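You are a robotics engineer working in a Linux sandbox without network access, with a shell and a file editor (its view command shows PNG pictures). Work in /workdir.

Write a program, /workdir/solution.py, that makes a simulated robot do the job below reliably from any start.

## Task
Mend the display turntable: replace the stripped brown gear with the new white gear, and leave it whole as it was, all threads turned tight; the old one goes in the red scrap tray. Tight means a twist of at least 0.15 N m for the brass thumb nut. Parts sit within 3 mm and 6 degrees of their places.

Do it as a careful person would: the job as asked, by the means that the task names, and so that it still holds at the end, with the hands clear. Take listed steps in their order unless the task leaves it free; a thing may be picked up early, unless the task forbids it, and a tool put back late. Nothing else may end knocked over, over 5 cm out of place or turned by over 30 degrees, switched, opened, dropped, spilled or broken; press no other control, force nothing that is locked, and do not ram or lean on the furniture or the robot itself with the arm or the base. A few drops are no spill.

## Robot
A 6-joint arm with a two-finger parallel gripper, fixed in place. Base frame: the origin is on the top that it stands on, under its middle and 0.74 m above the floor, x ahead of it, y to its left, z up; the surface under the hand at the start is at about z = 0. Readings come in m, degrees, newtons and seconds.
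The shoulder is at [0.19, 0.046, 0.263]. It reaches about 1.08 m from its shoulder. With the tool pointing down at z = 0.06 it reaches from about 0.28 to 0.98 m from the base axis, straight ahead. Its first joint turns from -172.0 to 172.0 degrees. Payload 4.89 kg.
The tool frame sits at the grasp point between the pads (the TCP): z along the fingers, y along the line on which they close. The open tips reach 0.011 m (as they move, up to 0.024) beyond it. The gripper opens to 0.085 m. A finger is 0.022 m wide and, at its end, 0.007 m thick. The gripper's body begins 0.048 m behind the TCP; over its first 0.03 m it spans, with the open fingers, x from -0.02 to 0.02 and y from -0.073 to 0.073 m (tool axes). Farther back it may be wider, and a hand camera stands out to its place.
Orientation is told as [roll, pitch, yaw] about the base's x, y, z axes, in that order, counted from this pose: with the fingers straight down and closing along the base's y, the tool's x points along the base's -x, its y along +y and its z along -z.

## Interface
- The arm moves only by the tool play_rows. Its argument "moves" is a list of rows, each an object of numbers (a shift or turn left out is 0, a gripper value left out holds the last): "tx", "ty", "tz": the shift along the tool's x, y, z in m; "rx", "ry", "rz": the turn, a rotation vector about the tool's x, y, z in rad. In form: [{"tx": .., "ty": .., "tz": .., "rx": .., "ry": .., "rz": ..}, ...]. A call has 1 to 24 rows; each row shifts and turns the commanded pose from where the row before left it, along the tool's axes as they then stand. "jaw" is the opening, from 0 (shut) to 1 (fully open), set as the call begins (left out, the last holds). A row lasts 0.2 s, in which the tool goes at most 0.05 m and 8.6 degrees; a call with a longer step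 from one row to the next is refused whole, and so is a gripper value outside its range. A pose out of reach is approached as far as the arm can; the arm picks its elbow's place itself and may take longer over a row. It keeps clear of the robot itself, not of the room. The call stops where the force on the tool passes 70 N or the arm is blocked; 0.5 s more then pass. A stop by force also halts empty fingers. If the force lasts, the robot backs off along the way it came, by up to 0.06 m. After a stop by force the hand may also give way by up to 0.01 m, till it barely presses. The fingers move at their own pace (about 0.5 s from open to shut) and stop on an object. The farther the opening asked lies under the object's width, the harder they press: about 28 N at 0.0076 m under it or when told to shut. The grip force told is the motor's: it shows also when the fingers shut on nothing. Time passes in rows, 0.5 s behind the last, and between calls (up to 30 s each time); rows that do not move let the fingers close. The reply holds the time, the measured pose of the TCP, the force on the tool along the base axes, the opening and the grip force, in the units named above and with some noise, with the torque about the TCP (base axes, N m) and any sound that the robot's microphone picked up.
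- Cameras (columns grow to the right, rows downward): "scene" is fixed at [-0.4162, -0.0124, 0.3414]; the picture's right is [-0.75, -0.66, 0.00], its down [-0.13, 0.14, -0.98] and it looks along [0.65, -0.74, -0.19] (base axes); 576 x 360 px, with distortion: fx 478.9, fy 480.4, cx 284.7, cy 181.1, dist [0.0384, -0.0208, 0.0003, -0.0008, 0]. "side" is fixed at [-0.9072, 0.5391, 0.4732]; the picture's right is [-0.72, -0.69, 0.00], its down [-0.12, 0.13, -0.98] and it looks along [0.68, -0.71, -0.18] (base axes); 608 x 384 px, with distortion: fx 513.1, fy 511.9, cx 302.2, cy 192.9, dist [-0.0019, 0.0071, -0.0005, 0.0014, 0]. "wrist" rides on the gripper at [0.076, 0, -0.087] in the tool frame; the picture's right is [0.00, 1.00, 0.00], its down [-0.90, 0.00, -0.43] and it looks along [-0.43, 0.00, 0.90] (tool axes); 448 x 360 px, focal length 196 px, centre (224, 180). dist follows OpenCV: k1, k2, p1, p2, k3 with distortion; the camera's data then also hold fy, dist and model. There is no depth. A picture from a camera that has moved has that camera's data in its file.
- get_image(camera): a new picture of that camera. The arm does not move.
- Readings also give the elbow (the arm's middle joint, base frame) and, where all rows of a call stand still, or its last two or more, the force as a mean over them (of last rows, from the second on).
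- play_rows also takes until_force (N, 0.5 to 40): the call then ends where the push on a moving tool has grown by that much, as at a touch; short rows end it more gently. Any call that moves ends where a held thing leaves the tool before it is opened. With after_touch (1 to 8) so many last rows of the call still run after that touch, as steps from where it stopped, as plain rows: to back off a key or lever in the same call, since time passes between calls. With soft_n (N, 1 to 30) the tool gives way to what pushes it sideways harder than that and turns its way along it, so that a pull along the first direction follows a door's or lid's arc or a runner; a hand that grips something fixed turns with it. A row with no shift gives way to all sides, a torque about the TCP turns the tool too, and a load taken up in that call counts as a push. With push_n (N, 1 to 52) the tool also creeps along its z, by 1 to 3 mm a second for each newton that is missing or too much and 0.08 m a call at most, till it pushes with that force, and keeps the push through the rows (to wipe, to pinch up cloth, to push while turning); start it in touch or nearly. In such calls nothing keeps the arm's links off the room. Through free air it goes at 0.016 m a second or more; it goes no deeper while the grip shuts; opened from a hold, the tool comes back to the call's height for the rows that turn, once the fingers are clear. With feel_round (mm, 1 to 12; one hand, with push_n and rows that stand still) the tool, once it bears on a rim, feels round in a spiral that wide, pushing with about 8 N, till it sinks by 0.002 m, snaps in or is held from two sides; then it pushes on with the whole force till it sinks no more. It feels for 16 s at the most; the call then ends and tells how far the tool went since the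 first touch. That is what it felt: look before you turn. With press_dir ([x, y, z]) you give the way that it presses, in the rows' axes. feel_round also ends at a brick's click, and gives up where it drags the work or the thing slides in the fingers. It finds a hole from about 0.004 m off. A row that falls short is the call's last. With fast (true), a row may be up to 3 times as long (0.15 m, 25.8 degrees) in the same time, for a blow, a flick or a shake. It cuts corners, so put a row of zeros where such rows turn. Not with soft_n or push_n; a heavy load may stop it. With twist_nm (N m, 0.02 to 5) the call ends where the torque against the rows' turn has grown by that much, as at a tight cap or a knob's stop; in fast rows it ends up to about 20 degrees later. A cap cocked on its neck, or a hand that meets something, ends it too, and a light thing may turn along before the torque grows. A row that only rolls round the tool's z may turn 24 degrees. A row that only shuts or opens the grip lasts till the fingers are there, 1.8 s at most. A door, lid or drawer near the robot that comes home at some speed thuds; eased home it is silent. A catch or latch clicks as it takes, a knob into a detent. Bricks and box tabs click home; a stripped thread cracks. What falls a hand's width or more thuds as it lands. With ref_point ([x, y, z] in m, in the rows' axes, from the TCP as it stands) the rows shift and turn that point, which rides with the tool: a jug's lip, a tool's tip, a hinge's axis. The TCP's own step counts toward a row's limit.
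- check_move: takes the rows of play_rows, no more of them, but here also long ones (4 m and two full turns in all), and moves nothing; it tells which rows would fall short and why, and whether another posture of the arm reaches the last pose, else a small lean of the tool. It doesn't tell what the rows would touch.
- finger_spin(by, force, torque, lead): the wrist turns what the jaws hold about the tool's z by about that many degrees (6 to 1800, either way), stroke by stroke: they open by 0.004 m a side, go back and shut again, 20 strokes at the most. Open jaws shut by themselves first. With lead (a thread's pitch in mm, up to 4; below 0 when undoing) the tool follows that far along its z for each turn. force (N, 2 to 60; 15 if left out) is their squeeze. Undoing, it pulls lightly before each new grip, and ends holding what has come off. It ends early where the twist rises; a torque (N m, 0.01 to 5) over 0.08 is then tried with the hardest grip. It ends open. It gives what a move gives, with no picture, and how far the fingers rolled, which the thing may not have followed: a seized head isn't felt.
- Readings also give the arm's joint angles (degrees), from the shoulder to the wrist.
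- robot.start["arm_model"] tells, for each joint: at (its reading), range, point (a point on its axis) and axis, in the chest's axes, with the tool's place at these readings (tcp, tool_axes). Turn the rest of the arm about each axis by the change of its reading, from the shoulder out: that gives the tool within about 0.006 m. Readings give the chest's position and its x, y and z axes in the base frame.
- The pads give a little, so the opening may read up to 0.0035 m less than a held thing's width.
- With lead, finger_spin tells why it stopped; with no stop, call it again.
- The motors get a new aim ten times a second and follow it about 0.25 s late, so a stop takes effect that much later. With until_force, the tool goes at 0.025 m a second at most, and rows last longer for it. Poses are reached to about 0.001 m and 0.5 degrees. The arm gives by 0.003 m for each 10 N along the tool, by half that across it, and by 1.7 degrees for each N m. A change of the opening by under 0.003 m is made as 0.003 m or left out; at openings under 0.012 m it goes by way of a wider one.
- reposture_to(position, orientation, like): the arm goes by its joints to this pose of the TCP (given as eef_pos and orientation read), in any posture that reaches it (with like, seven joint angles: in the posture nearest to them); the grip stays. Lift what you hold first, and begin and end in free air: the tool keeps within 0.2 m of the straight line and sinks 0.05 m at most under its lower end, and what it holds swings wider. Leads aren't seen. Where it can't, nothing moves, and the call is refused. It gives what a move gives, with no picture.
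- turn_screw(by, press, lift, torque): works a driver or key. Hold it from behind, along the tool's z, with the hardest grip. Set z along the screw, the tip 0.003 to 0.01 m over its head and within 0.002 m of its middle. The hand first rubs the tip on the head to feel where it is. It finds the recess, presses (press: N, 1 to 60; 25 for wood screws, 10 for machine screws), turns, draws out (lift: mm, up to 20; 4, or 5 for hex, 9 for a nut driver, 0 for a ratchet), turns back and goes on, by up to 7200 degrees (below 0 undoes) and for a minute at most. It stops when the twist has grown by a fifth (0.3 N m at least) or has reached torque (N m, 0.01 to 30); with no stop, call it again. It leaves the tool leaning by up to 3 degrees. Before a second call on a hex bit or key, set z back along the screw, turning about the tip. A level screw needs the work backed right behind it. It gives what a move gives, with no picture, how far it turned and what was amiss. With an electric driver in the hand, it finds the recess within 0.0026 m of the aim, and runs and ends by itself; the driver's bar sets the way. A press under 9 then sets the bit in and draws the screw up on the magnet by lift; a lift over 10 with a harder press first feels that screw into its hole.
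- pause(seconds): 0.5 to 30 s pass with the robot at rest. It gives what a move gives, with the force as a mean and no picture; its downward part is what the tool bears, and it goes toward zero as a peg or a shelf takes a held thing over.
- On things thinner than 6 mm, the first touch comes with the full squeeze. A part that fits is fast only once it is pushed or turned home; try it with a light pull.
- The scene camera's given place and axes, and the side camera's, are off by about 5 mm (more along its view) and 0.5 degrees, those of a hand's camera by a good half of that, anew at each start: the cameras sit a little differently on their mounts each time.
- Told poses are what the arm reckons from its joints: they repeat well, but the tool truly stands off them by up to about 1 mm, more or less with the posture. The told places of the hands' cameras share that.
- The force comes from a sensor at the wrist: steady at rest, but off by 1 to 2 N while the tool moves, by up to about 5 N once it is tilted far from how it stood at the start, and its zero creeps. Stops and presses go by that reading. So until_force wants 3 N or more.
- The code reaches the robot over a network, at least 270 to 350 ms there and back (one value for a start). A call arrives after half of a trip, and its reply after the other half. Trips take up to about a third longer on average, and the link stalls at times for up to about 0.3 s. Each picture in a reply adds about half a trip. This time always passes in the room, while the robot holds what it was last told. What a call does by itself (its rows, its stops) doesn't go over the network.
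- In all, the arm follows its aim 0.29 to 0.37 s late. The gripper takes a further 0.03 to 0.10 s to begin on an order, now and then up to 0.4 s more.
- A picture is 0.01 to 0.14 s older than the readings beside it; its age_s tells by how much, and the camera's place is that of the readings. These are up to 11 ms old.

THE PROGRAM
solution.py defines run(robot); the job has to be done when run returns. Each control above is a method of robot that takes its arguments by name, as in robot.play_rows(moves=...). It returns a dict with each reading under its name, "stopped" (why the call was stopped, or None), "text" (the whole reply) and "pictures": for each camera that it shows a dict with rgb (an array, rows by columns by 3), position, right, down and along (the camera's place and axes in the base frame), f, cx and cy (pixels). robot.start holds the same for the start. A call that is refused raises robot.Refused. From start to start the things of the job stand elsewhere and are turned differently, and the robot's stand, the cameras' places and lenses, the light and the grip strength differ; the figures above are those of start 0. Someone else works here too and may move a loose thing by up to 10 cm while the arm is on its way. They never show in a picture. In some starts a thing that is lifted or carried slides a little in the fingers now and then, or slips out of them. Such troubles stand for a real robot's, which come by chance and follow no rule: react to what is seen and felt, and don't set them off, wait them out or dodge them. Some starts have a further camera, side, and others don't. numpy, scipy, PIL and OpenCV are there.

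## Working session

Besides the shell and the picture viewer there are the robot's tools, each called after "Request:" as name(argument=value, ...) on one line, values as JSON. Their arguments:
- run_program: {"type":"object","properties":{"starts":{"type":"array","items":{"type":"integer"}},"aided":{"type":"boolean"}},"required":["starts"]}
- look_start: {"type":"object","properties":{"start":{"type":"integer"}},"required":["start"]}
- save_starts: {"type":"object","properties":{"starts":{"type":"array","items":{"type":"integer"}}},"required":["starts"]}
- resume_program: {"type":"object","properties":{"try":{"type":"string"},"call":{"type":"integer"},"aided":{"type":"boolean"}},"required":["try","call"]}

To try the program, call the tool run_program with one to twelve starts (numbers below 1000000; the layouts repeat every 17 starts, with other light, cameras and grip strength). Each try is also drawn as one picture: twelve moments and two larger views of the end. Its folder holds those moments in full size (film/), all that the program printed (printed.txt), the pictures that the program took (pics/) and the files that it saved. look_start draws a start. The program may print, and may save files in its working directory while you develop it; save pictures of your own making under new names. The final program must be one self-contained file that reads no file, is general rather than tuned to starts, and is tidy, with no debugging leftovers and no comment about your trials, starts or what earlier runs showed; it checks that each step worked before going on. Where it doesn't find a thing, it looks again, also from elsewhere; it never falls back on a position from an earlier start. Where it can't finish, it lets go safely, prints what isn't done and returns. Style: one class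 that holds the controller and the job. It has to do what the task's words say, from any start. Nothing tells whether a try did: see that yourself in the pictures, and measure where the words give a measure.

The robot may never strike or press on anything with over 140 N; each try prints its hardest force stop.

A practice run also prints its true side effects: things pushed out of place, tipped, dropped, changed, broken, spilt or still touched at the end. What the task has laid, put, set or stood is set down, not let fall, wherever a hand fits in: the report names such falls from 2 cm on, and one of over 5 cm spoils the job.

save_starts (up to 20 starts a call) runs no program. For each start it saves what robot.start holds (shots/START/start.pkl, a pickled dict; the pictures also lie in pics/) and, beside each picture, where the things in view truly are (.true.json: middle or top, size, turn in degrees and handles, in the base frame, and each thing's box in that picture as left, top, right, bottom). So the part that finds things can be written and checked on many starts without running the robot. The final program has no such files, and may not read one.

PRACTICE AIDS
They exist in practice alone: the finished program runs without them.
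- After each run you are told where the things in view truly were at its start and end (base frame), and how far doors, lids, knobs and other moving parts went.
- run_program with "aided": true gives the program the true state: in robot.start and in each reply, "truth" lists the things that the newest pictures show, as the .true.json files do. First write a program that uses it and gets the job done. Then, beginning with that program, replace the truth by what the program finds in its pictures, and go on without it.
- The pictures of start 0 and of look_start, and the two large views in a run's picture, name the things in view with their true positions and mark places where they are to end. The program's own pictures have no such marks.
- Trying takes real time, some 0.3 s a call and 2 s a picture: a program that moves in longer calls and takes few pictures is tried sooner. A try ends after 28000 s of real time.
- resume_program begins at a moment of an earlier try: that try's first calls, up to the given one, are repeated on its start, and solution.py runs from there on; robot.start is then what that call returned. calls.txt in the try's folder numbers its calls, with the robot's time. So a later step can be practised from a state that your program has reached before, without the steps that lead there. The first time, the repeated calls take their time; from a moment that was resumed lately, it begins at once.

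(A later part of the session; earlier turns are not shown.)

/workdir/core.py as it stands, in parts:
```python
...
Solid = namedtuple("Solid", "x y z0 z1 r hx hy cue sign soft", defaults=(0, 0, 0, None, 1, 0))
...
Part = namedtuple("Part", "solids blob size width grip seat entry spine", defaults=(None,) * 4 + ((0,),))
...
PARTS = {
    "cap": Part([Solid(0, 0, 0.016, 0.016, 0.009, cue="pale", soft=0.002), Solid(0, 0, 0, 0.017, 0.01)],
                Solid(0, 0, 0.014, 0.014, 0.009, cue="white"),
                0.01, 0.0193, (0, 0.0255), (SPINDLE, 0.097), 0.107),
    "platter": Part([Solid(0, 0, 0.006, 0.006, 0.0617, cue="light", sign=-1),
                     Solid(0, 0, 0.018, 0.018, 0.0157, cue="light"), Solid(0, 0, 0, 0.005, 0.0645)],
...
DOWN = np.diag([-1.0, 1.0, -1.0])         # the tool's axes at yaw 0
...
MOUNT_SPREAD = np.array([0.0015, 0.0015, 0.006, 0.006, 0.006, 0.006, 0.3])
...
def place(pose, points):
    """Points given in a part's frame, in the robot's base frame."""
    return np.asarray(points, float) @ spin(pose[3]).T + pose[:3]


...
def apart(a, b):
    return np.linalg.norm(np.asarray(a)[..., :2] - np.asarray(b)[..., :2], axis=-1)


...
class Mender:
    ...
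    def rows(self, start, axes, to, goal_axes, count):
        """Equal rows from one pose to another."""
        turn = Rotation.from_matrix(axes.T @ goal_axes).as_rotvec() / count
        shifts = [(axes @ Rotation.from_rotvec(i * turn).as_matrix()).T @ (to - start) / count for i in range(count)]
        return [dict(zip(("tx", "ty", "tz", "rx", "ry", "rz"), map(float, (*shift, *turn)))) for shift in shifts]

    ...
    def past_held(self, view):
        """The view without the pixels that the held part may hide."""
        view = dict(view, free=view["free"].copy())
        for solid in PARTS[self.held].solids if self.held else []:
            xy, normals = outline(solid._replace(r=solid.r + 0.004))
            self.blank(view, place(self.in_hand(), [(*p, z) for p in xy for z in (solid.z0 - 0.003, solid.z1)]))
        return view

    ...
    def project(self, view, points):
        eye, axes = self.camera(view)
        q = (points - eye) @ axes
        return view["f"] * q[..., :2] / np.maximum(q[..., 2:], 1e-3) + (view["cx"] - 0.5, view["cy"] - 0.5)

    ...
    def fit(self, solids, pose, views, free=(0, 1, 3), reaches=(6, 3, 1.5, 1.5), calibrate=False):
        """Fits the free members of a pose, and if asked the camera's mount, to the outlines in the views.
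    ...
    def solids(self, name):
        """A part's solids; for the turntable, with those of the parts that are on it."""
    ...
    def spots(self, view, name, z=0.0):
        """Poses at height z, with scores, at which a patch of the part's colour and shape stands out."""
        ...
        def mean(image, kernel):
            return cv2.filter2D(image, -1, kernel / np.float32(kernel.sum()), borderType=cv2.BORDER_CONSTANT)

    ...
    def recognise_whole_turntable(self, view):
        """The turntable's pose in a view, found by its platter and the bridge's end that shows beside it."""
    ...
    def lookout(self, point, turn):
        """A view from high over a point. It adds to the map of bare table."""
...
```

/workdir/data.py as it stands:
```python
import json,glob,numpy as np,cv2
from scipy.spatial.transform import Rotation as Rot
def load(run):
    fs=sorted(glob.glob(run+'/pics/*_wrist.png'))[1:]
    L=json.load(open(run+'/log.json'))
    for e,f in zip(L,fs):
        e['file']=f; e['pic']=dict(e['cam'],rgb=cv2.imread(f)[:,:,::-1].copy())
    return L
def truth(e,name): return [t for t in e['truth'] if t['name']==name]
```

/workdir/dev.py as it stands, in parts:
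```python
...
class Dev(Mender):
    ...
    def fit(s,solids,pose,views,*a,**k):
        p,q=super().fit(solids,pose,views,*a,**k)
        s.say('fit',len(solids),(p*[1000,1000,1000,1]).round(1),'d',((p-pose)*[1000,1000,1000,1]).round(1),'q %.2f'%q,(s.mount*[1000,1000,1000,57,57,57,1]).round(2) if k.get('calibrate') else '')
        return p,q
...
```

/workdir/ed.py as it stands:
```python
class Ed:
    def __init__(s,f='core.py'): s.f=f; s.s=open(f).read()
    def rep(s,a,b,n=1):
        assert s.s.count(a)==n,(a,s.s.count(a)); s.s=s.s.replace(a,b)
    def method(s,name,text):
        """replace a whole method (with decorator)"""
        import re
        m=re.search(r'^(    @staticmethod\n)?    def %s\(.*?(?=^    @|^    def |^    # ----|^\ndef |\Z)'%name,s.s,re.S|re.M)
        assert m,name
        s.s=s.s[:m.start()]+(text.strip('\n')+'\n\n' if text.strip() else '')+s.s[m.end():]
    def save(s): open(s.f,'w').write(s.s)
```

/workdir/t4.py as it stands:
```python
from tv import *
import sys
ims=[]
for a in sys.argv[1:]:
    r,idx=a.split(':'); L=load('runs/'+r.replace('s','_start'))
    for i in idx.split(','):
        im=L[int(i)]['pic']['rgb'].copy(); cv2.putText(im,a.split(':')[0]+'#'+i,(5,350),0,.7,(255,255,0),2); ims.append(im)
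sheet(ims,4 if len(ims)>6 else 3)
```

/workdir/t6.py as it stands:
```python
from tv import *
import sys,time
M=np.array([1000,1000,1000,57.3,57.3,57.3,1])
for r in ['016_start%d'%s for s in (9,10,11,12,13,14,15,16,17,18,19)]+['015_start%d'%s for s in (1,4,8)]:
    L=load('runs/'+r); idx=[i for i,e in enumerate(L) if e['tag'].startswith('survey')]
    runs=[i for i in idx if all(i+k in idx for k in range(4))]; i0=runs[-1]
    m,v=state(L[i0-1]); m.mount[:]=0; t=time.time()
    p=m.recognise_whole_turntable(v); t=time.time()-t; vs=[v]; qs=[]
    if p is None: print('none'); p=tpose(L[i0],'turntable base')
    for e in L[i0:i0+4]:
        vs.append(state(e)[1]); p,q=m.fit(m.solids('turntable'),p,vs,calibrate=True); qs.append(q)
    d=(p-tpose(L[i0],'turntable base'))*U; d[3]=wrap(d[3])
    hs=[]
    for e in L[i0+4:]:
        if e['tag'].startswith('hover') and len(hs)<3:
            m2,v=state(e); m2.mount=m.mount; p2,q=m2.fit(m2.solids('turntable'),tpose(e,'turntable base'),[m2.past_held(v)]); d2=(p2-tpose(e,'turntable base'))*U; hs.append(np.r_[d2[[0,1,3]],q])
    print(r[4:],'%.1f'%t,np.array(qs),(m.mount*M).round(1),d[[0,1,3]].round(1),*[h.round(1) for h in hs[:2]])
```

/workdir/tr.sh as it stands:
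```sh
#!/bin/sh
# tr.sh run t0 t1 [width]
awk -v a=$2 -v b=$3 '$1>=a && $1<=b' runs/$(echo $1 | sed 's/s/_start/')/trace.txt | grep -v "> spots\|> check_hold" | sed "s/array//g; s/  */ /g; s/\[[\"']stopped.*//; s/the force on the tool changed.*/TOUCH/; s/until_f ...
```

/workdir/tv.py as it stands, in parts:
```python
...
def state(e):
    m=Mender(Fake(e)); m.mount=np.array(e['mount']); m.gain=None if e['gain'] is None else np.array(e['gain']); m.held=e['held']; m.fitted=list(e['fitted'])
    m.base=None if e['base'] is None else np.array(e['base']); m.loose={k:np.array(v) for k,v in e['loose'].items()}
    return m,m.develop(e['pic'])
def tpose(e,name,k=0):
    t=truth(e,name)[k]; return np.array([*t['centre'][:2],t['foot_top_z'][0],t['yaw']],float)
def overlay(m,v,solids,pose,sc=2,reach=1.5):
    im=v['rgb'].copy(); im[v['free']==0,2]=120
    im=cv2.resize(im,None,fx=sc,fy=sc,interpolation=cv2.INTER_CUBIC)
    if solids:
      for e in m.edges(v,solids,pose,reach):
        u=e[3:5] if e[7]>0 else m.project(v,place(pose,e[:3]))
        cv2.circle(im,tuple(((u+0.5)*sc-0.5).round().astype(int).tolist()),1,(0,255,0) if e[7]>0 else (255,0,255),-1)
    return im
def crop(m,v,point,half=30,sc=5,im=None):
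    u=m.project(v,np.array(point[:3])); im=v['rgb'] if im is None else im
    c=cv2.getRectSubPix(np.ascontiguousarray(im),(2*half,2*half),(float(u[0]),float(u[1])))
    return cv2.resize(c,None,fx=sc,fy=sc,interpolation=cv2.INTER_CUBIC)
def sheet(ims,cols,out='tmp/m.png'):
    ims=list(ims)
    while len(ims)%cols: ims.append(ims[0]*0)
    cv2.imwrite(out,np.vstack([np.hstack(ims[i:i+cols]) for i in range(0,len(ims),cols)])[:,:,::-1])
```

```bash
cd /workdir && for s in 10 11 12 13 15 18 19; do echo "== $s"; awk '/> (take_off|put_on)/{st=$3" "$4" "$5} /TRUE/{ $2="";$3="";$4=""; print st, $0}' runs/016_start$s/trace.txt | sed 's/  */ /g; s/put_on //' | tr '\n' ';' ; echo; done; ./tr.sh 016s11 1188 1225; grep -h "grasp_force\|left the tool" runs/016_start19/calls.txt | head -3; tail -3 runs/016_start19/calls.txt | cut -c1-300
```

```text
== 10
take_off brown gear 669.7 [0.2 1.9 0.8] tilt 0 yaw 2;white gear 706.3 [0. 0. 0.5] tilt 0 yaw -95;bridge 742.2 [-0.3 -0.6 -0.6] tilt 0 yaw 0;far nut 795.4 [-0.3 0.2 0. ] tilt 2 yaw 121;far nut 797.4 [ 0.1 -0.1 -0.3] tilt 2 yaw 121;far nut 894.4 [ 0.3 -0.3 -0.1] tilt 1 yaw 165;far nut 1013.5 [ 0.6 -0.1 0. ] tilt 0 yaw -150;far nut 1110.3 [-0.3 0.4 0.1] tilt 0 yaw -106;
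== 11
take_off brown gear 520.1 [-0.3 1.7 -0.1] tilt 0 yaw 1;white gear 659.6 [-2.6 0.1 0. ] tilt 0 yaw 55;bridge 706.3 [-0. -1. -0.2] tilt 0 yaw 0;far nut 746.7 [ 0.2 -0.8 0. ] tilt 0 yaw -5;near nut 996.1 [-1.4 -0. 0. ] tilt 0 yaw -1;platter 1220.1 [-0.1 0.2 -0.2] tilt 0 yaw 0;cap 1256.6 [ 1. -0.1 -0.2] tilt 0 yaw 0;
== 12
take_off brown gear 497.6 [-1.3 1.8 -0.4] tilt 0 yaw 0;white gear 579.0 [ 0.2 -0.2 -0.6] tilt 0 yaw -48;bridge 619.7 [-0.1 -0.2 1.1] tilt 0 yaw 0;far nut 652.4 [ 0.3 -0.4 0.2] tilt 0 yaw 15;near nut 922.2 [-1.3 0. -0.1] tilt 1 yaw 3;platter 1113.8 [-0.4 -0.7 0. ] tilt 0 yaw 0;cap 1146.8 [ 1. -0.1 -0.2] tilt 0 yaw 1;
== 13
take_off brown gear 583.8 [-1.8 1. 0.8] tilt 1 yaw -1;white gear 673.0 [-0. 0.1 0. ] tilt 0 yaw 176;bridge 702.9 [ 0. -0.3 -0.8] tilt 0 yaw 0;far nut 748.5 [-1.1 -0.3 0.9] tilt 0 yaw -7;near nut 992.8 [-1. -0.7 -0.7] tilt 0 yaw 15;near nut 994.5 [-0.7 -0.6 -0.6] tilt 0 yaw 15;platter 1178.3 [-0.4 -0.1 -0.3] tilt 0 yaw -1;cap 1231.1 [ 0.7 -0.3 0.4] tilt 0 yaw -1;
== 15
take_off brown gear 500.9 [-2.2 1.6 -0.8] tilt 0 yaw -1;white gear 559.8 [-2.1 0.1 -0.5] tilt 0 yaw -107;bridge 598.1 [-0.3 0.1 -0.8] tilt 0 yaw 0;far nut 629.5 [-1. 0.2 0.1] tilt 0 yaw 9;near nut 886.1 [-1. 0.2 -0.8] tilt 1 yaw 9;platter 1069.7 [-2.1 -0.2 -0.7] tilt 0 yaw 0;cap 1107.4 [-2.7 0.9 -0.5] tilt 0 yaw 0;
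== 18
take_off brown gear 522.5 [0.9 1.4 0.1] tilt 1 yaw 0;
== 19
take_off brown gear 544.2 [-1.5 1.6 -0.6] tilt 0 yaw -2;white gear 578.1 [-0.7 1.1 0.7] tilt 0 yaw 9;bridge 613.2 [-1.8 -0.3 -0.7] tilt 0 yaw 0;far nut 649.2 [-2.1 0.1 0.1] tilt 0 yaw -3;near nut 896.0 [ 0.2 0.2 -0.1] tilt 180 yaw -81;near nut 897.8 [-0.7 0.3 -0.3] tilt 180 yaw -81;
 1188.3 . 9 {} 0.1196 -0.7007 0.1549 | -0.1 0.2 -82.3 F 0.2 0.0 -0.5 Mz 0.0 op 0.0432 
 1188.3 look #45 inspect/find/pick_up
 1188.3 > recognise platter [ 0.11 -0.64 0. -81.9988]
 1188.3 = [(([ 0.107, -0.64 , 0. , 0. ]), 0.47)]
 1188.3 fit 3 [ 109. -640.6 0. 0. ] d [ 1.6 -1. 0. 0. ] q 1.00 
 1188.3 fit 3 [ 109. -640.6 0. -82. ] d [-1. -0.6 0. 0. ] q 1.00 
 1188.3 = [ 0.109 -0.6406 0. -81.9988]
 1188.3 = [ 0.109 -0.6406 0. -81.9988]
 1190.2 . 1 {} 0.1181 -0.7007 0.155 | -0.2 0.1 -82.2 F 0.2 0.1 -0.9 Mz 0.0 op 0.0432 
 1191.5 . 2 {} 0.1183 -0.7004 0.0998 | 0.2 -0.1 -82.2 F 0.1 -0.1 -0.1 Mz -0.01 op 0.0432 
 1191.5 look #46 inspect/pick_up/put_on
 1191.5 > recognise platter [ 0.109 -0.6406 0. -81.9988]
 1191.5 = [(([ 0.108, -0.642, 0. , 0. ]), 0.51)]
 1191.5 fit 3 [ 109.1 -640.7 0. 0. ] d [1.2 1.2 0. 0. ] q 1.00 
 1191.5 fit 3 [ 109.1 -640.7 0. -82. ] d [ 0. -0.1 0. 0. ] q 1.00 
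 1191.5 = [ 0.1091 -0.6407 0. 0. ]
 1191.5 > grasp platter [ 0.1091 -0.6407 0.032 ] -82.4293
 1193.5 . 2 {jaw: 0.506} 0.1099 -0.6412 0.1 | 0.2 -0.4 -82.2 F 0.0 -0.5 -0.2 Mz -0.02 op 0.0432 
 1194.9 . 2 {} 0.1096 -0.6415 0.0518 | 0.2 -0.2 -82.2 F -0.1 -0.5 -0.2 Mz -0.01 op 0.0432 
 1196.9 . 5 {uf: 5} 0.11 -0.641 0.0321 | -0.2 0.1 -82.2 F -0.4 0.3 -0.7 Mz 0.01 op 0.0432 
 1199.0 . 1 {jaw: 0.0} 0.11 -0.6409 0.0321 | -0.2 0.1 -82.2 F 0.1 -0.1 -0.6 Mz 0.03 op 0.0308 
 1200.7 . 4 {} 0.1098 -0.6409 0.1545 | 0.1 0.2 -82.2 F -0.2 -0.1 -0.5 Mz -0.01 op 0.0 stopped in row 4: the held thing left the to
 1200.7 !!! the platter slipped out of the fingers
 1200.7 > recover
 1202.2 . 1 {jaw: 0.141} 0.1097 -0.641 0.1545 | 0.2 0.2 -82.2 F -0.4 -0.1 -0.7 Mz -0.02 op 0.012 
 1202.2 > put_on platter
 1202.2 > pick_up platter
 1203.5 . 1 {jaw: 0.506} 0.1097 -0.6411 0.1545 | 0.2 0.2 -82.2 F -0.4 -0.2 -1.0 Mz -0.02 op 0.0428 
 1203.5 > find platter 0.155
 1205.0 . 2 {} 0.1165 -0.7005 0.1545 | 0.1 0.4 -82.2 F 0.0 -0.1 -0.7 Mz -0.01 op 0.0428 
 1205.0 look #47 inspect/find/pick_up
 1205.0 > recognise platter [ 0.1091 -0.6407 0. 0. ]
 1205.0 = [(([ 0.104, -0.64 , 0. , 0. ]), 0.43)]
 1205.0 fit 3 [ 105.6 -640.8 0. 0. ] d [ 1.5 -1.3 0. 0. ] q 1.00 
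 1205.0 fit 3 [ 105.6 -640.8 0. 0. ] d [-3.5 -0.1 0. 0. ] q 1.00 
 1205.0 = [ 0.1056 -0.6408 0. 0. ]
 1205.0 = [ 0.1056 -0.6408 0. 0. ]
 1206.8 . 1 {} 0.1136 -0.7006 0.1548 | -0.2 -0.1 -82.7 F -0.3 0.2 -0.6 Mz -0.02 op 0.0428 
 1208.2 . 2 {} 0.1139 -0.7005 0.0995 | -0.1 0.0 -82.6 F -0.1 -0.1 -0.1 Mz 0.0 op 0.0428 
 1208.2 look #48 inspect/pick_up/put_on
 1208.2 > recognise platter [ 0.1056 -0.6408 0. 0. ]
 1208.2 = [(([ 0.104, -0.642, 0. , 0. ]), 0.51)]
 1208.2 fit 3 [ 105.5 -640.9 0. 0. ] d [1.1 0.9 0. 0. ] q 1.00 
 1208.2 fit 3 [ 105.5 -640.9 0. 0. ] d [-0.1 -0.1 0. 0. ] q 1.00 
 1208.2 = [ 0.1055 -0.6409 0. 0. ]
 1208.2 > grasp platter [ 0.1055 -0.6409 0.032 ] -82.4293
 1210.2 . 2 {jaw: 0.506} 0.1055 -0.6409 0.1001 | -0.1 -0.2 -82.6 F 0.0 -0.5 -0.4 Mz -0.03 op 0.0428 
 1211.6 . 2 {} 0.1055 -0.6413 0.0516 | -0.1 0.0 -82.6 F -0.1 -0.1 -0.5 Mz 0.01 op 0.0428 
 1213.7 . 5 {uf: 5} 0.1058 -0.6412 0.032 | -0.1 0.0 -82.6 F -0.1 -0.3 0.0 Mz -0.02 op 0.0428 
 1215.0 . 1 {jaw: 0.0} 0.1058 -0.6411 0.0319 | -0.1 0.0 -82.5 F -0.2 -0.3 -0.2 Mz -0.02 op 0.0308 
 1216.8 . 4 {} 0.1057 -0.6406 0.1548 | -0.1 0.0 -82.5 F 0.0 -0.3 -1.8 Mz -0.01 op 0.0308 
 1216.8 > offer platter 0.006
 1216.8 > hover platter
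 1220.1 . 7 {} 0.3018 -0.4581 0.1552 | -0.1 0.0 -82.5 F -0.4 -0.2 -1.6 Mz -0.01 op 0.0308 
 1220.1 look #49 hover/offer
 1220.1 TRUE in hand [-0.1 0.2 -0.2] tilt 0 yaw 0
 1220.1 fit 27 [ 303.9 -474.4 0. 277.8] d [-0.3 0.6 0. 0.3] q 0.99 
 1222.0 . 1 {} 0.3011 -0.459 0.1515 | -0.1 0.0 -82.0 F -0.3 -0.1 -1.4 Mz -0.01 op 0.0308 
 1224.9 . 22 {uf: 4.0} 0.3017 -0.4585 0.1376 | 0.1 -0.1 -82.0 F 0.5 -0.3 -0.5 Mz -0.03 op 0.0308 stopped in row 10: TOUCH
548 1294.0 s play_rows
549 1294.3 s get_image
550 1295.0 s check_move
```

```bash
cd /workdir
cat > t7.py <<'EOF'
from tv import *
M={}
def recal(r):
    L=load('runs/'+r); idx=[i for i,e in enumerate(L) if e['tag'].startswith('survey')]
    i0=[i for i in idx if all(i+k in idx for k in range(4))][-1]
    m,v=state(L[i0-1]); m.mount[:]=0; vs=[v]; p=m.recognise_whole_turntable(v)
    for e in L[i0:i0+4]:
        vs.append(state(e)[1]); p,q=m.fit(m.solids('turntable'),p,vs,calibrate=True)
    for e in L: e['mount']=m.mount.tolist()
    return L
if __name__=='__main__':
  import pickle
  R={r:recal(r) for r in ['016_start%d'%s for s in (10,11,12,13,15,18,19)]+['015_start%d'%s for s in (1,4)]}
  pickle.dump(R,open('tmp/R.pkl','wb'))
  ims=[]
  for r,L in R.items():
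    n=0
    for i,e in enumerate(L):
        if e['step']=='put_on white gear' and e['tag'].startswith('inspect') and n<2 and truth(e,'new white gear'):
            n+=1; m,v=state(e); t=tpose(e,'new white gear'); t[2]=.004
            sp=[(round(apart(a,t)*1000,1),round(b,2)) for a,b in m.spots(v,'white gear')]
            p,q=m.fit(m.solids('white gear'),t,[v],(0,1))
            print(r,i,round(e['p'][2],3),np.array(sp).tolist(),((p-t)*U)[:2],round(q,2))
            ims.append(crop(m,v,t+[0,0,.01,0],40,3))
  sheet(ims,6)
EOF
python3 t7.py
```

```text
016_start10 41 0.154 [[1.8, 0.91], [142.3, 0.43], [204.9, 0.29], [298.1, 0.25]] [1.22 0.1 ] 0.41
016_start10 42 0.1 [[0.6, 0.91], [140.5, 0.44]] [ 0.32 -0.09] 0.71
016_start11 15 0.154 [[2.1, 0.88], [170.9, 0.21]] [-0.79 -1.13] 0.49
016_start11 16 0.1 [[2.2, 0.88], [104.3, 0.32]] [-0.67 -0.52] 0.43
016_start12 15 0.155 [[1.0, 0.69], [268.6, 0.39], [323.0, 0.24]] [-0.6  -0.29] 0.35
016_start12 16 0.102 [[400.6, 0.43], [280.2, 0.39], [410.9, 0.25], [208.7, 0.24]] [0. 0.] 0.0
016_start13 34 0.155 [[2.2, 0.48], [285.7, 0.28], [136.4, 0.27], [355.3, 0.24]] [ 1.25 -0.29] 0.38
016_start13 40 0.155 [[1.9, 0.64], [79.9, 0.23], [185.5, 0.21]] [2.73 1.23] 0.43
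016_start15 15 0.155 [[0.8, 0.61], [211.4, 0.31], [253.9, 0.29], [73.0, 0.23]] [ 1.79 -1.58] 0.9
016_start15 16 0.1 [[2.3, 0.61], [164.9, 0.24], [73.9, 0.21]] [ 1.71 -1.34] 0.81
016_start18 16 0.153 [[0.6, 0.8], [189.5, 0.41], [188.5, 0.22], [52.1, 0.21]] [ 2.56 -0.12] 0.29
016_start18 17 0.1 [[1.3, 0.74], [190.5, 0.21], [62.0, 0.21]] [ 2.46 -0.41] 0.28
016_start19 22 0.155 [[1.5, 0.71], [165.4, 0.24], [289.5, 0.2]] [ 0.4  -0.72] 0.62
016_start19 23 0.101 [[1.6, 0.9], [169.0, 0.24], [193.5, 0.22], [218.6, 0.21]] [-0.14 -1.04] 0.59
015_start1 16 0.155 [[0.8, 0.84], [50.5, 0.23], [189.7, 0.2]] [ 1.4  -1.55] 0.41
015_start1 17 0.101 [[1.2, 0.78], [51.9, 0.3]] [ 0.22 -0.35] 0.41
015_start4 15 0.155 [[0.8, 0.92], [105.1, 0.22]] [-0.48  0.91] 0.71
015_start4 16 0.1 [[1.3, 0.79], [68.1, 0.24], [104.5, 0.22], [269.9, 0.21]] [0.02 0.82] 0.5
```

View /workdir/tmp/m.png

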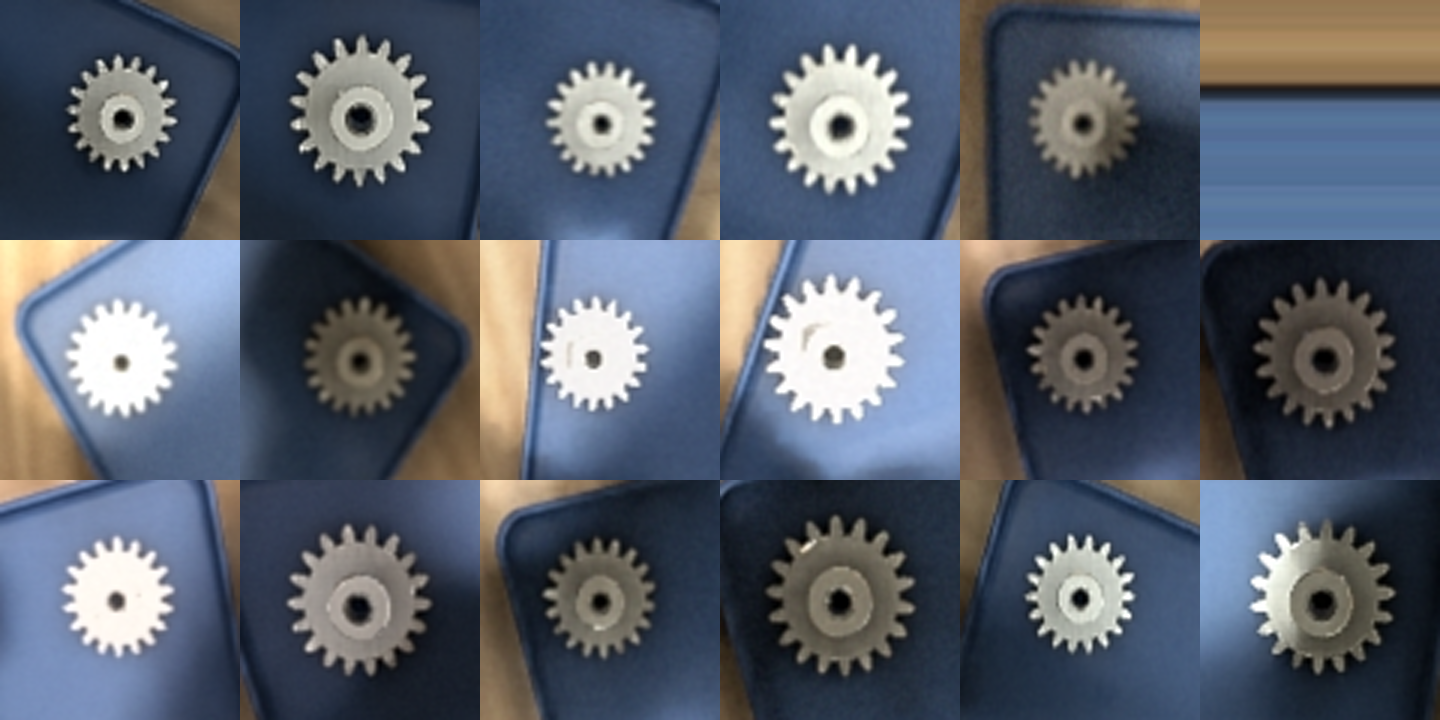

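```bash
cd /workdir && grep -il "crack" runs/01[56]*/trace.txt; grep -h -o "sound[^]]*\|microphone[^]]*\|heard[^]]*" runs/016*/trace.txt | sort | uniq -c | head; python3 - <<'EOF'
from ed import Ed
e=Ed()
e.rep('''        Gives a row per outline point: the point, its pixel as found, the edge's normal, a weight
        (0 where no edge shows) and the side to which glare shifts it.
''','''        Gives a row per outline point: the point, its pixel as found, the edge's normal (shorter where
        it is soft), how clear it is, the side to which glare shifts it and its share of the solid.
''')
e.rep("rows = [np.zeros((0, 9))]","rows = [np.zeros((0, 10))]")
e.rep('''            glare = np.full(len(points), solid.sign * (solid.cue == "light"))
            rows.append(np.c_[points, pixels + shift[:, None] * across, across, weight, glare])
''','''            extras = np.full((len(points), 2), (solid.sign * (solid.cue == "light"), 1 / len(xy)))
            rows.append(np.c_[points, pixels + shift[:, None] * across, across * 1.5 / soft, weight, extras])
''')
e.rep('''        return pose, float(np.mean((clear > 0) & (np.abs(miss) < 0.8)))
''','''        shares = np.concatenate([e[:, 9] for e in found])
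        return pose, float(np.average((clear > 0) & (np.abs(miss) < 0.8), weights=shares))
''')
e.save()
EOF
cat > t8.py <<'EOF'
from tv import *
import pickle
R=pickle.load(open('tmp/R.pkl','rb'))
TN={'white gear':'new white gear','cap':'white spindle cap','platter':'turntable platter','bridge':'red gear bridge','near nut':'brass thumb nut','far nut':'brass thumb nut','scrap tray':'red scrap tray'}
out={}
for r,L in R.items():
    for i,e in enumerate(L):
        if not e['step'] or not e['tag'].startswith(('inspect','lookout')): continue
        name='scrap tray' if e['held']=='brown gear' else e['step'].split(' ',1)[1]
        if name not in TN: continue
        ts=[t for t in truth(e,TN[name]) if 'centre' in t and t['centre'][2]<.03]
        m,v=state(e); v=m.past_held(v); part=PARTS[name]
        for spot,score in m.spots(v,name):
            d=min([apart(spot,t['centre']) for t in ts]+[9])
            if name=='white gear' and d<.02: spot[2]=.004
            p,q=max((m.fit(m.solids(name),spot+(0,0,0,t),[v],(0,1) if part.blob.r else (0,1,3)) for t in ((0,180) if name=='bridge' else (0,))),key=lambda f:f[1])
            err=min([apart(p,t['centre']) for t in ts]+[9])
            out.setdefault((name.split()[-1],e['tag'][:7],d<.02),[]).append((score,q,err*1000,r[-2:],i))
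for k in sorted(out):
    a=sorted(out[k],key=lambda x:x[0]*x[1]*(1 if k[2] else -1))
    print(k,len(a),' '.join('%.2f/%.2f(%s#%d)'%(x[0],x[1],x[3],x[4]) for x in a[:5]),('err max %.1f'%max(x[2] for x in a)) if k[2] else 'qmax %.2f'%max(x[1] for x in a))
EOF
python3 t8.py; python3 t6.py | cut -c1-60
```

```text
      9 heard: pop'
      1 heard: pop', 'stops so far: 1, the hardest at 88 N'
      1 heard: snap', "stopped in row 12: the force on the tool changed by as much as was asked; the commanded pose now lies on the row's line, as far along as the tool got"
      2 heard: snap', "stopped in row 14: the force on the tool changed by as much as was asked; the commanded pose now lies on the row's line, as far along as the tool got"
      1 heard: snap', "stopped in row 15: the force on the tool changed by as much as was asked; the commanded pose now lies on the row's line, as far along as the tool got"
      1 heard: thud', 'stopped in row 3: the held thing left the tool; the commanded pose is now the measured one'
('bridge', 'inspect', np.False_) 15 0.26/0.17(12#27) 0.35/0.11(10#45) 0.25/0.13(12#26) 0.31/0.10(10#44) 0.28/0.11(15#20) qmax 0.17
('bridge', 'inspect', np.True_) 16 0.78/0.36(t1#20) 0.68/0.79(t4#18) 0.71/0.77(t4#19) 0.75/0.75(10#44) 0.79/0.72(13#49) err max 2.2
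('cap', 'inspect', np.False_) 22 0.26/0.75(13#62) 0.24/0.42(15#33) 0.22/0.44(11#50) 0.27/0.35(13#65) 0.24/0.38(13#64) qmax 0.75
('cap', 'inspect', np.True_) 10 0.80/0.58(13#63) 0.79/0.73(13#64) 0.77/0.92(15#32) 0.79/0.92(13#62) 0.78/1.00(11#50) err max 2.4
('gear', 'inspect', np.False_) 118 0.37/0.92(12#21) 0.39/0.76(12#15) 0.31/0.81(12#23) 0.33/0.71(12#17) 0.26/0.71(12#23) qmax 0.92
('gear', 'inspect', np.True_) 52 0.46/0.38(12#23) 0.63/0.38(13#41) 0.52/0.49(12#18) 0.57/0.50(12#19) 0.67/0.44(13#47) err max 7.9
('gear', 'lookout', np.False_) 42 0.35/0.71(13#35) 0.27/0.77(13#37) 0.24/0.64(11#30) 0.21/0.67(13#38) 0.60/0.21(13#36) qmax 0.77
('gear', 'lookout', np.True_) 14 0.36/0.83(13#38) 0.34/0.98(13#36) 0.37/0.91(13#35) 0.40/0.89(13#37) 0.48/0.75(12#20) err max 3.1
('nut', 'inspect', np.False_) 24 0.50/0.42(13#55) 0.29/0.48(19#31) 0.30/0.46(15#23) 0.28/0.36(19#51) 0.28/0.28(19#43) qmax 0.48
('nut', 'inspect', np.True_) 53 0.31/0.39(10#30) 0.37/0.36(10#54) 0.40/0.39(10#56) 0.37/0.52(10#58) 0.35/0.64(15#27) err max 3.6
('nut', 'lookout', np.False_) 80 0.42/0.71(10#31) 0.33/0.71(10#29) 0.31/0.72(19#42) 0.35/0.60(t4#32) 0.30/0.68(19#58) qmax 0.74
('nut', 'lookout', np.True_) 20 0.58/0.33(t4#30) 0.50/0.51(19#14) 0.47/0.81(10#57) 0.40/1.00(t1#23) 0.41/1.00(t1#27) err max 3.1
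('platter', 'inspect', np.False_) 1 0.24/0.13(12#35) qmax 0.13
('platter', 'inspect', np.True_) 10 0.40/1.00(13#59) 0.48/0.84(12#36) 0.44/1.00(12#35) 0.44/1.00(11#47) 0.45/1.00(13#60) err max 2.4
('tray', 'inspect', np.True_) 9 0.88/0.44(t4#14) 0.90/0.43(19#21) 0.88/0.50(13#33) 0.88/0.51(11#14) 0.88/0.51(10#40) err max 1.7
start9 0.5 [0.97 0.98 0.97 0.98] [-1.5  1.3 -6.2 -0.1 -0.   
start10 0.4 [0.89 0.91 0.93 0.92] [-2.2 -2.2  1.8  0.   0.4 
start11 0.5 [0.89 0.9  0.9  0.89] [-1.1 -0.4 -1.4 -0.2 -0.3 
start12 0.5 [0.73 0.74 0.8  0.82] [-1.2 -0.5 -2.1 -0.1  0.1 
start13 0.5 [0.83 0.85 0.83 0.85] [-1.9 -2.9  0.7  0.2 -0.2 
start14 0.4 [0.9  0.92 0.93 0.93] [ 1.9 -0.2  1.4 -0.1 -0.2 
start15 0.4 [0.71 0.8  0.82 0.84] [ 0.6  0.5 -1.   0.2  0.  
start16 0.5 [0.94 0.92 0.91 0.9 ] [-1.7 -4.2  6.9 -0.4  0.1 
start17 0.4 [0.99 0.96 0.97 0.96] [-2.7 -0.7 -8.7  0.3 -0.2 
start18 0.4 [0.98 0.96 0.95 0.94] [ 0.1  0.5 -1.7 -0.1 -0.1 
start19 0.5 [0.94 0.91 0.9  0.91] [ 2.9 -0.9  0.5  0.2  0.5 
start1 0.5 [0.95 0.94 0.93 0.94] [ 1.5 -1.5  5.5  0.  -0.2 -
start4 0.5 [0.94 0.93 0.91 0.9 ] [ 2.6 -3.4  1.5 -0.1  0.2 -
start8 0.5 [0.9  0.89 0.9  0.9 ] [ 3.1 -1.3  1.   0.  -0.  -
```

```bash
cd /workdir && cat > t9.py <<'EOF'
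from tv import *
import pickle,sys
R=pickle.load(open('tmp/R.pkl','rb'))
TN={'white gear':'new white gear','cap':'white spindle cap','platter':'turntable platter','bridge':'red gear bridge','near nut':'brass thumb nut','far nut':'brass thumb nut','scrap tray':'red scrap tray'}
ims=[]
for a in sys.argv[1:]:
    r,i=a.split(':'); e=R[r.replace('s','_start')][int(i)]; name=e['step'].split(' ',1)[1]; m,v=state(e); part=PARTS[name]
    ts=[t for t in truth(e,TN[name]) if 'centre' in t and t['centre'][2]<.03]
    spot,score=min(m.spots(v,name),key=lambda s:min(apart(s[0],t['centre']) for t in ts))
    if name=='white gear': spot[2]=.004
    p,q=max((m.fit(m.solids(name),spot+(0,0,0,t),[v],(0,1) if part.blob.r else (0,1,3)) for t in ((0,180) if name=='bridge' else (0,))),key=lambda f:f[1])
    print(a,e['p'][2],score,q,spot*U,p*U,[(t['centre'],t['yaw']) for t in ts])
    h=110 if name=='bridge' else 35; sc=4
    im=overlay(m,v,m.solids(name),p,sc); u=(m.project(v,p[:3]+[0,0,.01])+.5)*sc
    ims.append(cv2.resize(cv2.getRectSubPix(im,(2*h*sc,2*h*sc),tuple(map(float,u))),(300,300),interpolation=cv2.INTER_AREA))
sheet(ims,5)
EOF
python3 t9.py 016s12:23 016s13:41 016s12:18 016s12:19 016s13:47 015s1:20 016s10:30 016s10:54 016s10:56 016s13:63
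```

```text
016s12:23 0.155 0.46036893129348755 0.3846153846153846 [ 304.66 -384.07    4.      0.  ] [ 300.75 -380.44    4.      0.  ] [([0.298, -0.373, 0.014], -111.0)]
016s13:41 0.1005 0.631036102771759 0.3798076923076923 [351.08 353.73   4.     0.  ] [351.87 353.28   4.     0.  ] [([0.351, 0.353, 0.014], 142.0)]
016s12:18 0.1004 0.5150546431541443 0.4879807692307692 [ 298.17 -372.42    4.      0.  ] [ 299.56 -372.98    4.      0.  ] [([0.298, -0.373, 0.014], -111.0)]
016s12:19 0.1552 0.5685999989509583 0.5 [ 298.2  -372.78    4.      0.  ] [ 299.7  -372.62    4.      0.  ] [([0.298, -0.373, 0.014], -111.0)]
016s13:47 0.1002 0.6684171557426453 0.43990384615384615 [351.84 353.89   4.     0.  ] [351.65 353.29   4.     0.  ] [([0.351, 0.353, 0.014], 142.0)]
015s1:20 0.1297 0.7827204465866089 0.3641173641173641 [ 523.71 -345.84    0.     48.  ] [ 529.05 -340.05    0.    228.33] [([0.53, -0.34, 0.01], -132.0)]
016s10:30 0.1541 0.3111766278743744 0.3923611111111111 [ 339.04 -580.92    0.      0.  ] [ 336.6  -580.09    0.      0.  ] [([0.335, -0.58, 0.007], -57.0)]
016s10:54 0.1547 0.36882320046424866 0.3611111111111111 [ 183.13 -777.34    0.      0.  ] [ 185.87 -775.26    0.      0.  ] [([0.185, -0.776, 0.007], 92.0)]
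016s10:56 0.1551 0.3954537510871887 0.3923611111111111 [ 183.87 -777.33    0.      0.  ] [ 186.01 -775.16    0.      0.  ] [([0.185, -0.776, 0.007], 92.0)]
016s13:63 0.0997 0.8005027174949646 0.576923076923077 [770.22  80.43   0.     0.  ] [769.58  79.06   0.     0.  ] [([0.771, 0.079, 0.009], 43.0)]
```

View /workdir/tmp/m.png

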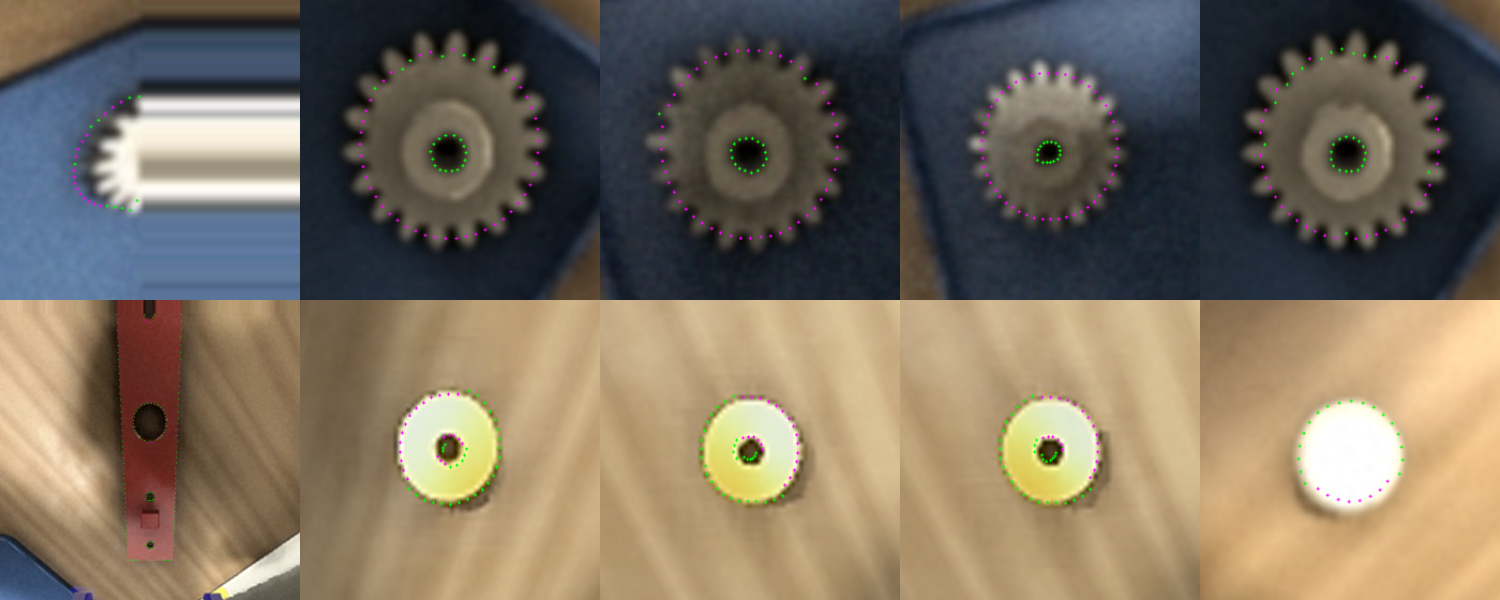

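```bash
cd /workdir && python3 - <<'EOF'
from ed import Ed
e=Ed()
e.rep('''        glare = cv2.GaussianBlur(np.clip(rgb[..., :2].min(-1) - 244, 0, 6) / 6, (0, 0), 0.6)
''','''        brass = 1.6 * g - 0.5 * r - 1.3 * b
''')
e.rep("brass=(1.6 * g - 0.5 * r - 1.3 * b) * (1 - glare) + 130 * glare,","brass=brass, shiny=np.maximum(brass, 3 * (g - 0.85 * r - np.maximum(b - r, 0))),")
e.rep('''NUT = Part([Solid(0, 0, 0.014, 0.014, 0.0123, cue="brass"),
            Solid(0, 0, 0.014, 0.014, 0.0033, cue="brass", sign=-1), Solid(0, 0, 0, 0.014, 0.0123)],
           Solid(0, 0, 0.01, 0.01, 0.0125, cue="brass"),''','''NUT = Part([Solid(0, 0, 0.014, 0.014, 0.0123, cue="shiny"),
            Solid(0, 0, 0.014, 0.014, 0.0033, cue="light", sign=-1), Solid(0, 0, 0, 0.014, 0.0123)],
           Solid(0, 0, 0.01, 0.01, 0.0125, cue="shiny"),''')
e.rep('0.0175, cue="white", soft=0.004','0.0175, cue="pale", soft=0.004')
e.rep('Solid(0, 0, 0.016, 0.016, 0.009, cue="pale", soft=0.002)','Solid(0, 0, 0.016, 0.016, 0.0093, cue="pale", soft=0.002)')
e.rep('''(solid.sign * (solid.cue == "light"), 1 / len(xy))''','''(solid.sign * (solid.cue != "red"), 1 / len(xy))''')
e.rep("MOUNT_SPREAD = np.array([0.0015, 0.0015, 0.006, 0.006, 0.006, 0.006, 0.3])","MOUNT_SPREAD = np.array([0.002, 0.002, 0.006, 0.006, 0.006, 0.006])")
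e.rep("self.mount = np.zeros(7)   # the hand camera's shift and turn on its mount, and its glare in pixels","self.mount = np.zeros(6)   # the hand camera's shift and turn on its mount")
e.rep("self.mount[3:6]","self.mount[3:]")
e.rep('''                self.mount = x[len(free):] * MOUNT_SPREAD
            return np.concatenate([((self.project(view, place(pose, e[:, :3])) - e[:, 3:5]) * e[:, 5:7]).sum(1)
                                   + self.mount[6] * e[:, 8] for view, e in zip(views, found)])

        x = np.append(np.zeros(len(free)), self.mount / MOUNT_SPREAD if calibrate else [])
''','''                self.mount = x[-6:] * MOUNT_SPREAD
            glare = 0.3 * x[len(free)]
            return np.concatenate([((self.project(view, place(pose, e[:, :3])) - e[:, 3:5]) * e[:, 5:7]).sum(1)
                                   + glare * e[:, 8] for view, e in zip(views, found)])

        x = np.append(np.zeros(len(free) + 1), self.mount / MOUNT_SPREAD if calibrate else [])
''')
e.rep('''cue=None if s.soft else s.cue)
                       for s in PARTS[other].solids]''','''cue=s.cue if plain else None)
                       for s in PARTS[other].solids]''')
e.rep('''            x, z = PARTS[other].seat
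''','''            (x, z), plain = PARTS[other].seat, other in ("bridge", "platter")
''')
e.save()
EOF
sed -i 's/m.mount=np.array(e\[.mount.\]);/m.mount=np.array(e["mount"])[:6];/' tv.py; sed -i 's/57.3,57.3,57.3,1\])/57.3,57.3,57.3])/' t6.py; sed -i 's/57,57,57,1\])/57,57,57])/' dev.py; python3 t7.py >/dev/null; python3 t8.py;  python3 t6.py | cut -c1-130
```

```text
('bridge', 'inspect', np.False_) 15 0.25/0.17(12#27) 0.35/0.11(10#45) 0.25/0.13(12#26) 0.28/0.12(15#20) 0.31/0.10(10#44) qmax 0.17
('bridge', 'inspect', np.True_) 16 0.78/0.36(t1#20) 0.68/0.79(t4#18) 0.71/0.78(t4#19) 0.75/0.76(10#44) 0.79/0.72(13#49) err max 2.2
('cap', 'inspect', np.False_) 22 0.26/0.60(13#62) 0.23/0.44(15#33) 0.25/0.41(12#39) 0.24/0.37(13#64) 0.23/0.37(11#51) qmax 0.60
('cap', 'inspect', np.True_) 10 0.77/0.96(15#32) 0.78/1.00(11#50) 0.79/1.00(13#64) 0.79/1.00(13#62) 0.80/1.00(13#63) err max 2.4
('gear', 'inspect', np.False_) 117 0.39/0.80(12#15) 0.37/0.81(12#21) 0.31/0.81(12#23) 0.33/0.70(12#17) 0.23/0.92(11#33) qmax 0.92
('gear', 'inspect', np.True_) 52 0.57/0.54(12#19) 0.51/0.62(12#18) 0.65/0.63(12#21) 0.63/0.66(13#41) 0.48/0.91(13#34) err max 3.5
('gear', 'lookout', np.False_) 42 0.35/0.55(13#35) 0.26/0.67(13#37) 0.61/0.26(13#36) 0.21/0.68(13#38) 0.25/0.57(11#30) qmax 0.68
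('gear', 'lookout', np.True_) 14 0.34/1.00(13#36) 0.36/1.00(13#38) 0.37/1.00(13#35) 0.39/1.00(13#39) 0.40/1.00(13#37) err max 2.2
('nut', 'inspect', np.False_) 60 0.35/0.56(10#27) 0.50/0.37(13#55) 0.28/0.64(11#42) 0.28/0.56(19#35) 0.29/0.50(19#31) qmax 0.64
('nut', 'inspect', np.True_) 52 0.69/0.49(19#29) 0.51/0.70(11#40) 0.38/1.00(t1#22) 0.64/0.60(12#33) 0.71/0.56(19#28) err max 3.8
('nut', 'lookout', np.False_) 109 0.38/1.00(10#31) 0.33/0.76(10#29) 0.28/0.90(10#29) 0.39/0.59(t4#32) 0.43/0.50(t4#30) qmax 1.00
('nut', 'lookout', np.True_) 20 0.21/1.00(t1#23) 0.24/1.00(t1#26) 0.36/1.00(t1#24) 0.38/1.00(t1#25) 0.48/1.00(t1#26) err max 2.3
('platter', 'inspect', np.False_) 1 0.24/0.13(12#35) qmax 0.13
('platter', 'inspect', np.True_) 10 0.40/1.00(13#59) 0.48/0.84(12#36) 0.44/1.00(12#35) 0.44/1.00(11#47) 0.45/1.00(13#60) err max 2.4
('tray', 'inspect', np.True_) 9 0.88/0.43(t4#14) 0.90/0.43(19#21) 0.89/0.50(13#33) 0.88/0.51(11#14) 0.88/0.51(10#40) err max 1.8
start9 0.4 [0.98 0.98 0.99 0.99] [-1.5  1.3 -6.2 -0.1  0.   0.1] [ 1.  -0.  -0.2] [ 1.  -0.1 -0.2  1. ] [ 1.2  0.1 -0.2  1. ]
start10 0.4 [0.99 0.99 0.99 0.99] [-2.3 -2.3  1.8  0.   0.4  0.2] [ 1.2 -0.1  0.1] [1.3 0.3 0.1 1. ] [1.1 0.2 0.1 1. ]
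start11 0.4 [0.96 0.96 0.97 0.97] [-1.1 -0.4 -1.4 -0.2 -0.3 -0.2] [-0.8 -0.   0.2] [-0.9  0.1  0.2  1. ] [-1.2  0.5 -0.6  1. ]
start12 0.4 [0.96 0.96 0.96 0.97] [-1.2 -0.5 -2.  -0.1  0.1 -0.2] [1.3 0.2 0. ] [ 1.2  0.3 -0.   1. ] [ 1.3 -0.2 -0.2  1. ]
start13 0.4 [0.9  0.92 0.88 0.91] [-1.9 -2.9  0.8  0.2 -0.2 -0.1] [ 0.3  0.5 -0.2] [ 0.1  0.3 -0.2  1. ] [-0.1  0.5 -0.2  1. ]
start14 0.4 [0.95 0.97 0.96 0.97] [ 1.9 -0.2  1.4 -0.1 -0.2 -0.2] [ 1.  -1.1 -0.5] [ 0.8 -1.  -0.5  1. ] [ 0.6 -0.7 -0.5  1. ]
start15 0.4 [0.97 0.98 0.99 0.99] [ 0.6  0.5 -1.   0.2  0.  -0.2] [ 0.9 -1.1 -0.2] [ 1.  -0.7 -0.2  1. ] [ 1.  -0.6 -0.2  1. ]
start16 0.4 [0.95 0.96 0.96 0.97] [-1.6 -4.2  6.9 -0.4  0.1 -0.1] [ 1.3 -1.1  0.3] [ 1.7 -0.9  0.2  1. ] [ 1.5 -0.8  0.2  1. ]
start17 0.4 [0.99 0.99 0.99 0.99] [-2.7 -0.8 -8.7  0.3 -0.2 -0.1] [ 0.7 -0.6 -0.5]
start18 0.4 [0.99 0.99 0.99 0.99] [ 0.1  0.5 -1.7 -0.1 -0.1 -0.1] [0.8 0.8 0.1] [0.6 1.1 0.1 1. ] [0.7 1.2 0.2 1. ]
start19 0.4 [0.99 0.98 0.98 0.99] [ 2.9 -0.9  0.5  0.2  0.5 -0.1] [-0.3 -1.6 -0. ] [-0.6 -1.5  0.   1. ] [-0.7 -1.3 -0.   1. ]
start1 0.4 [0.98 0.99 0.98 0.99] [ 1.5 -1.5  5.5  0.  -0.2 -0.3] [-0.7  0.1  0.2] [-0.6  0.1  0.2  1. ] [0.3 0.4 0.3 1. ]
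start4 0.4 [0.98 0.99 0.97 0.97] [ 2.7 -3.4  1.4 -0.1  0.1 -0.1] [0.4 0.9 0.3] [0.2 1.2 0.3 1. ] [-0.   1.1  0.2  1. ]
start8 0.4 [0.98 0.97 0.98 0.98] [ 3.1 -1.3  1.   0.  -0.  -0. ] [-0.5  0.3  0.3] [-0.6  0.5  0.2  1. ] [-0.6  0.6  0.3  1. ]
```

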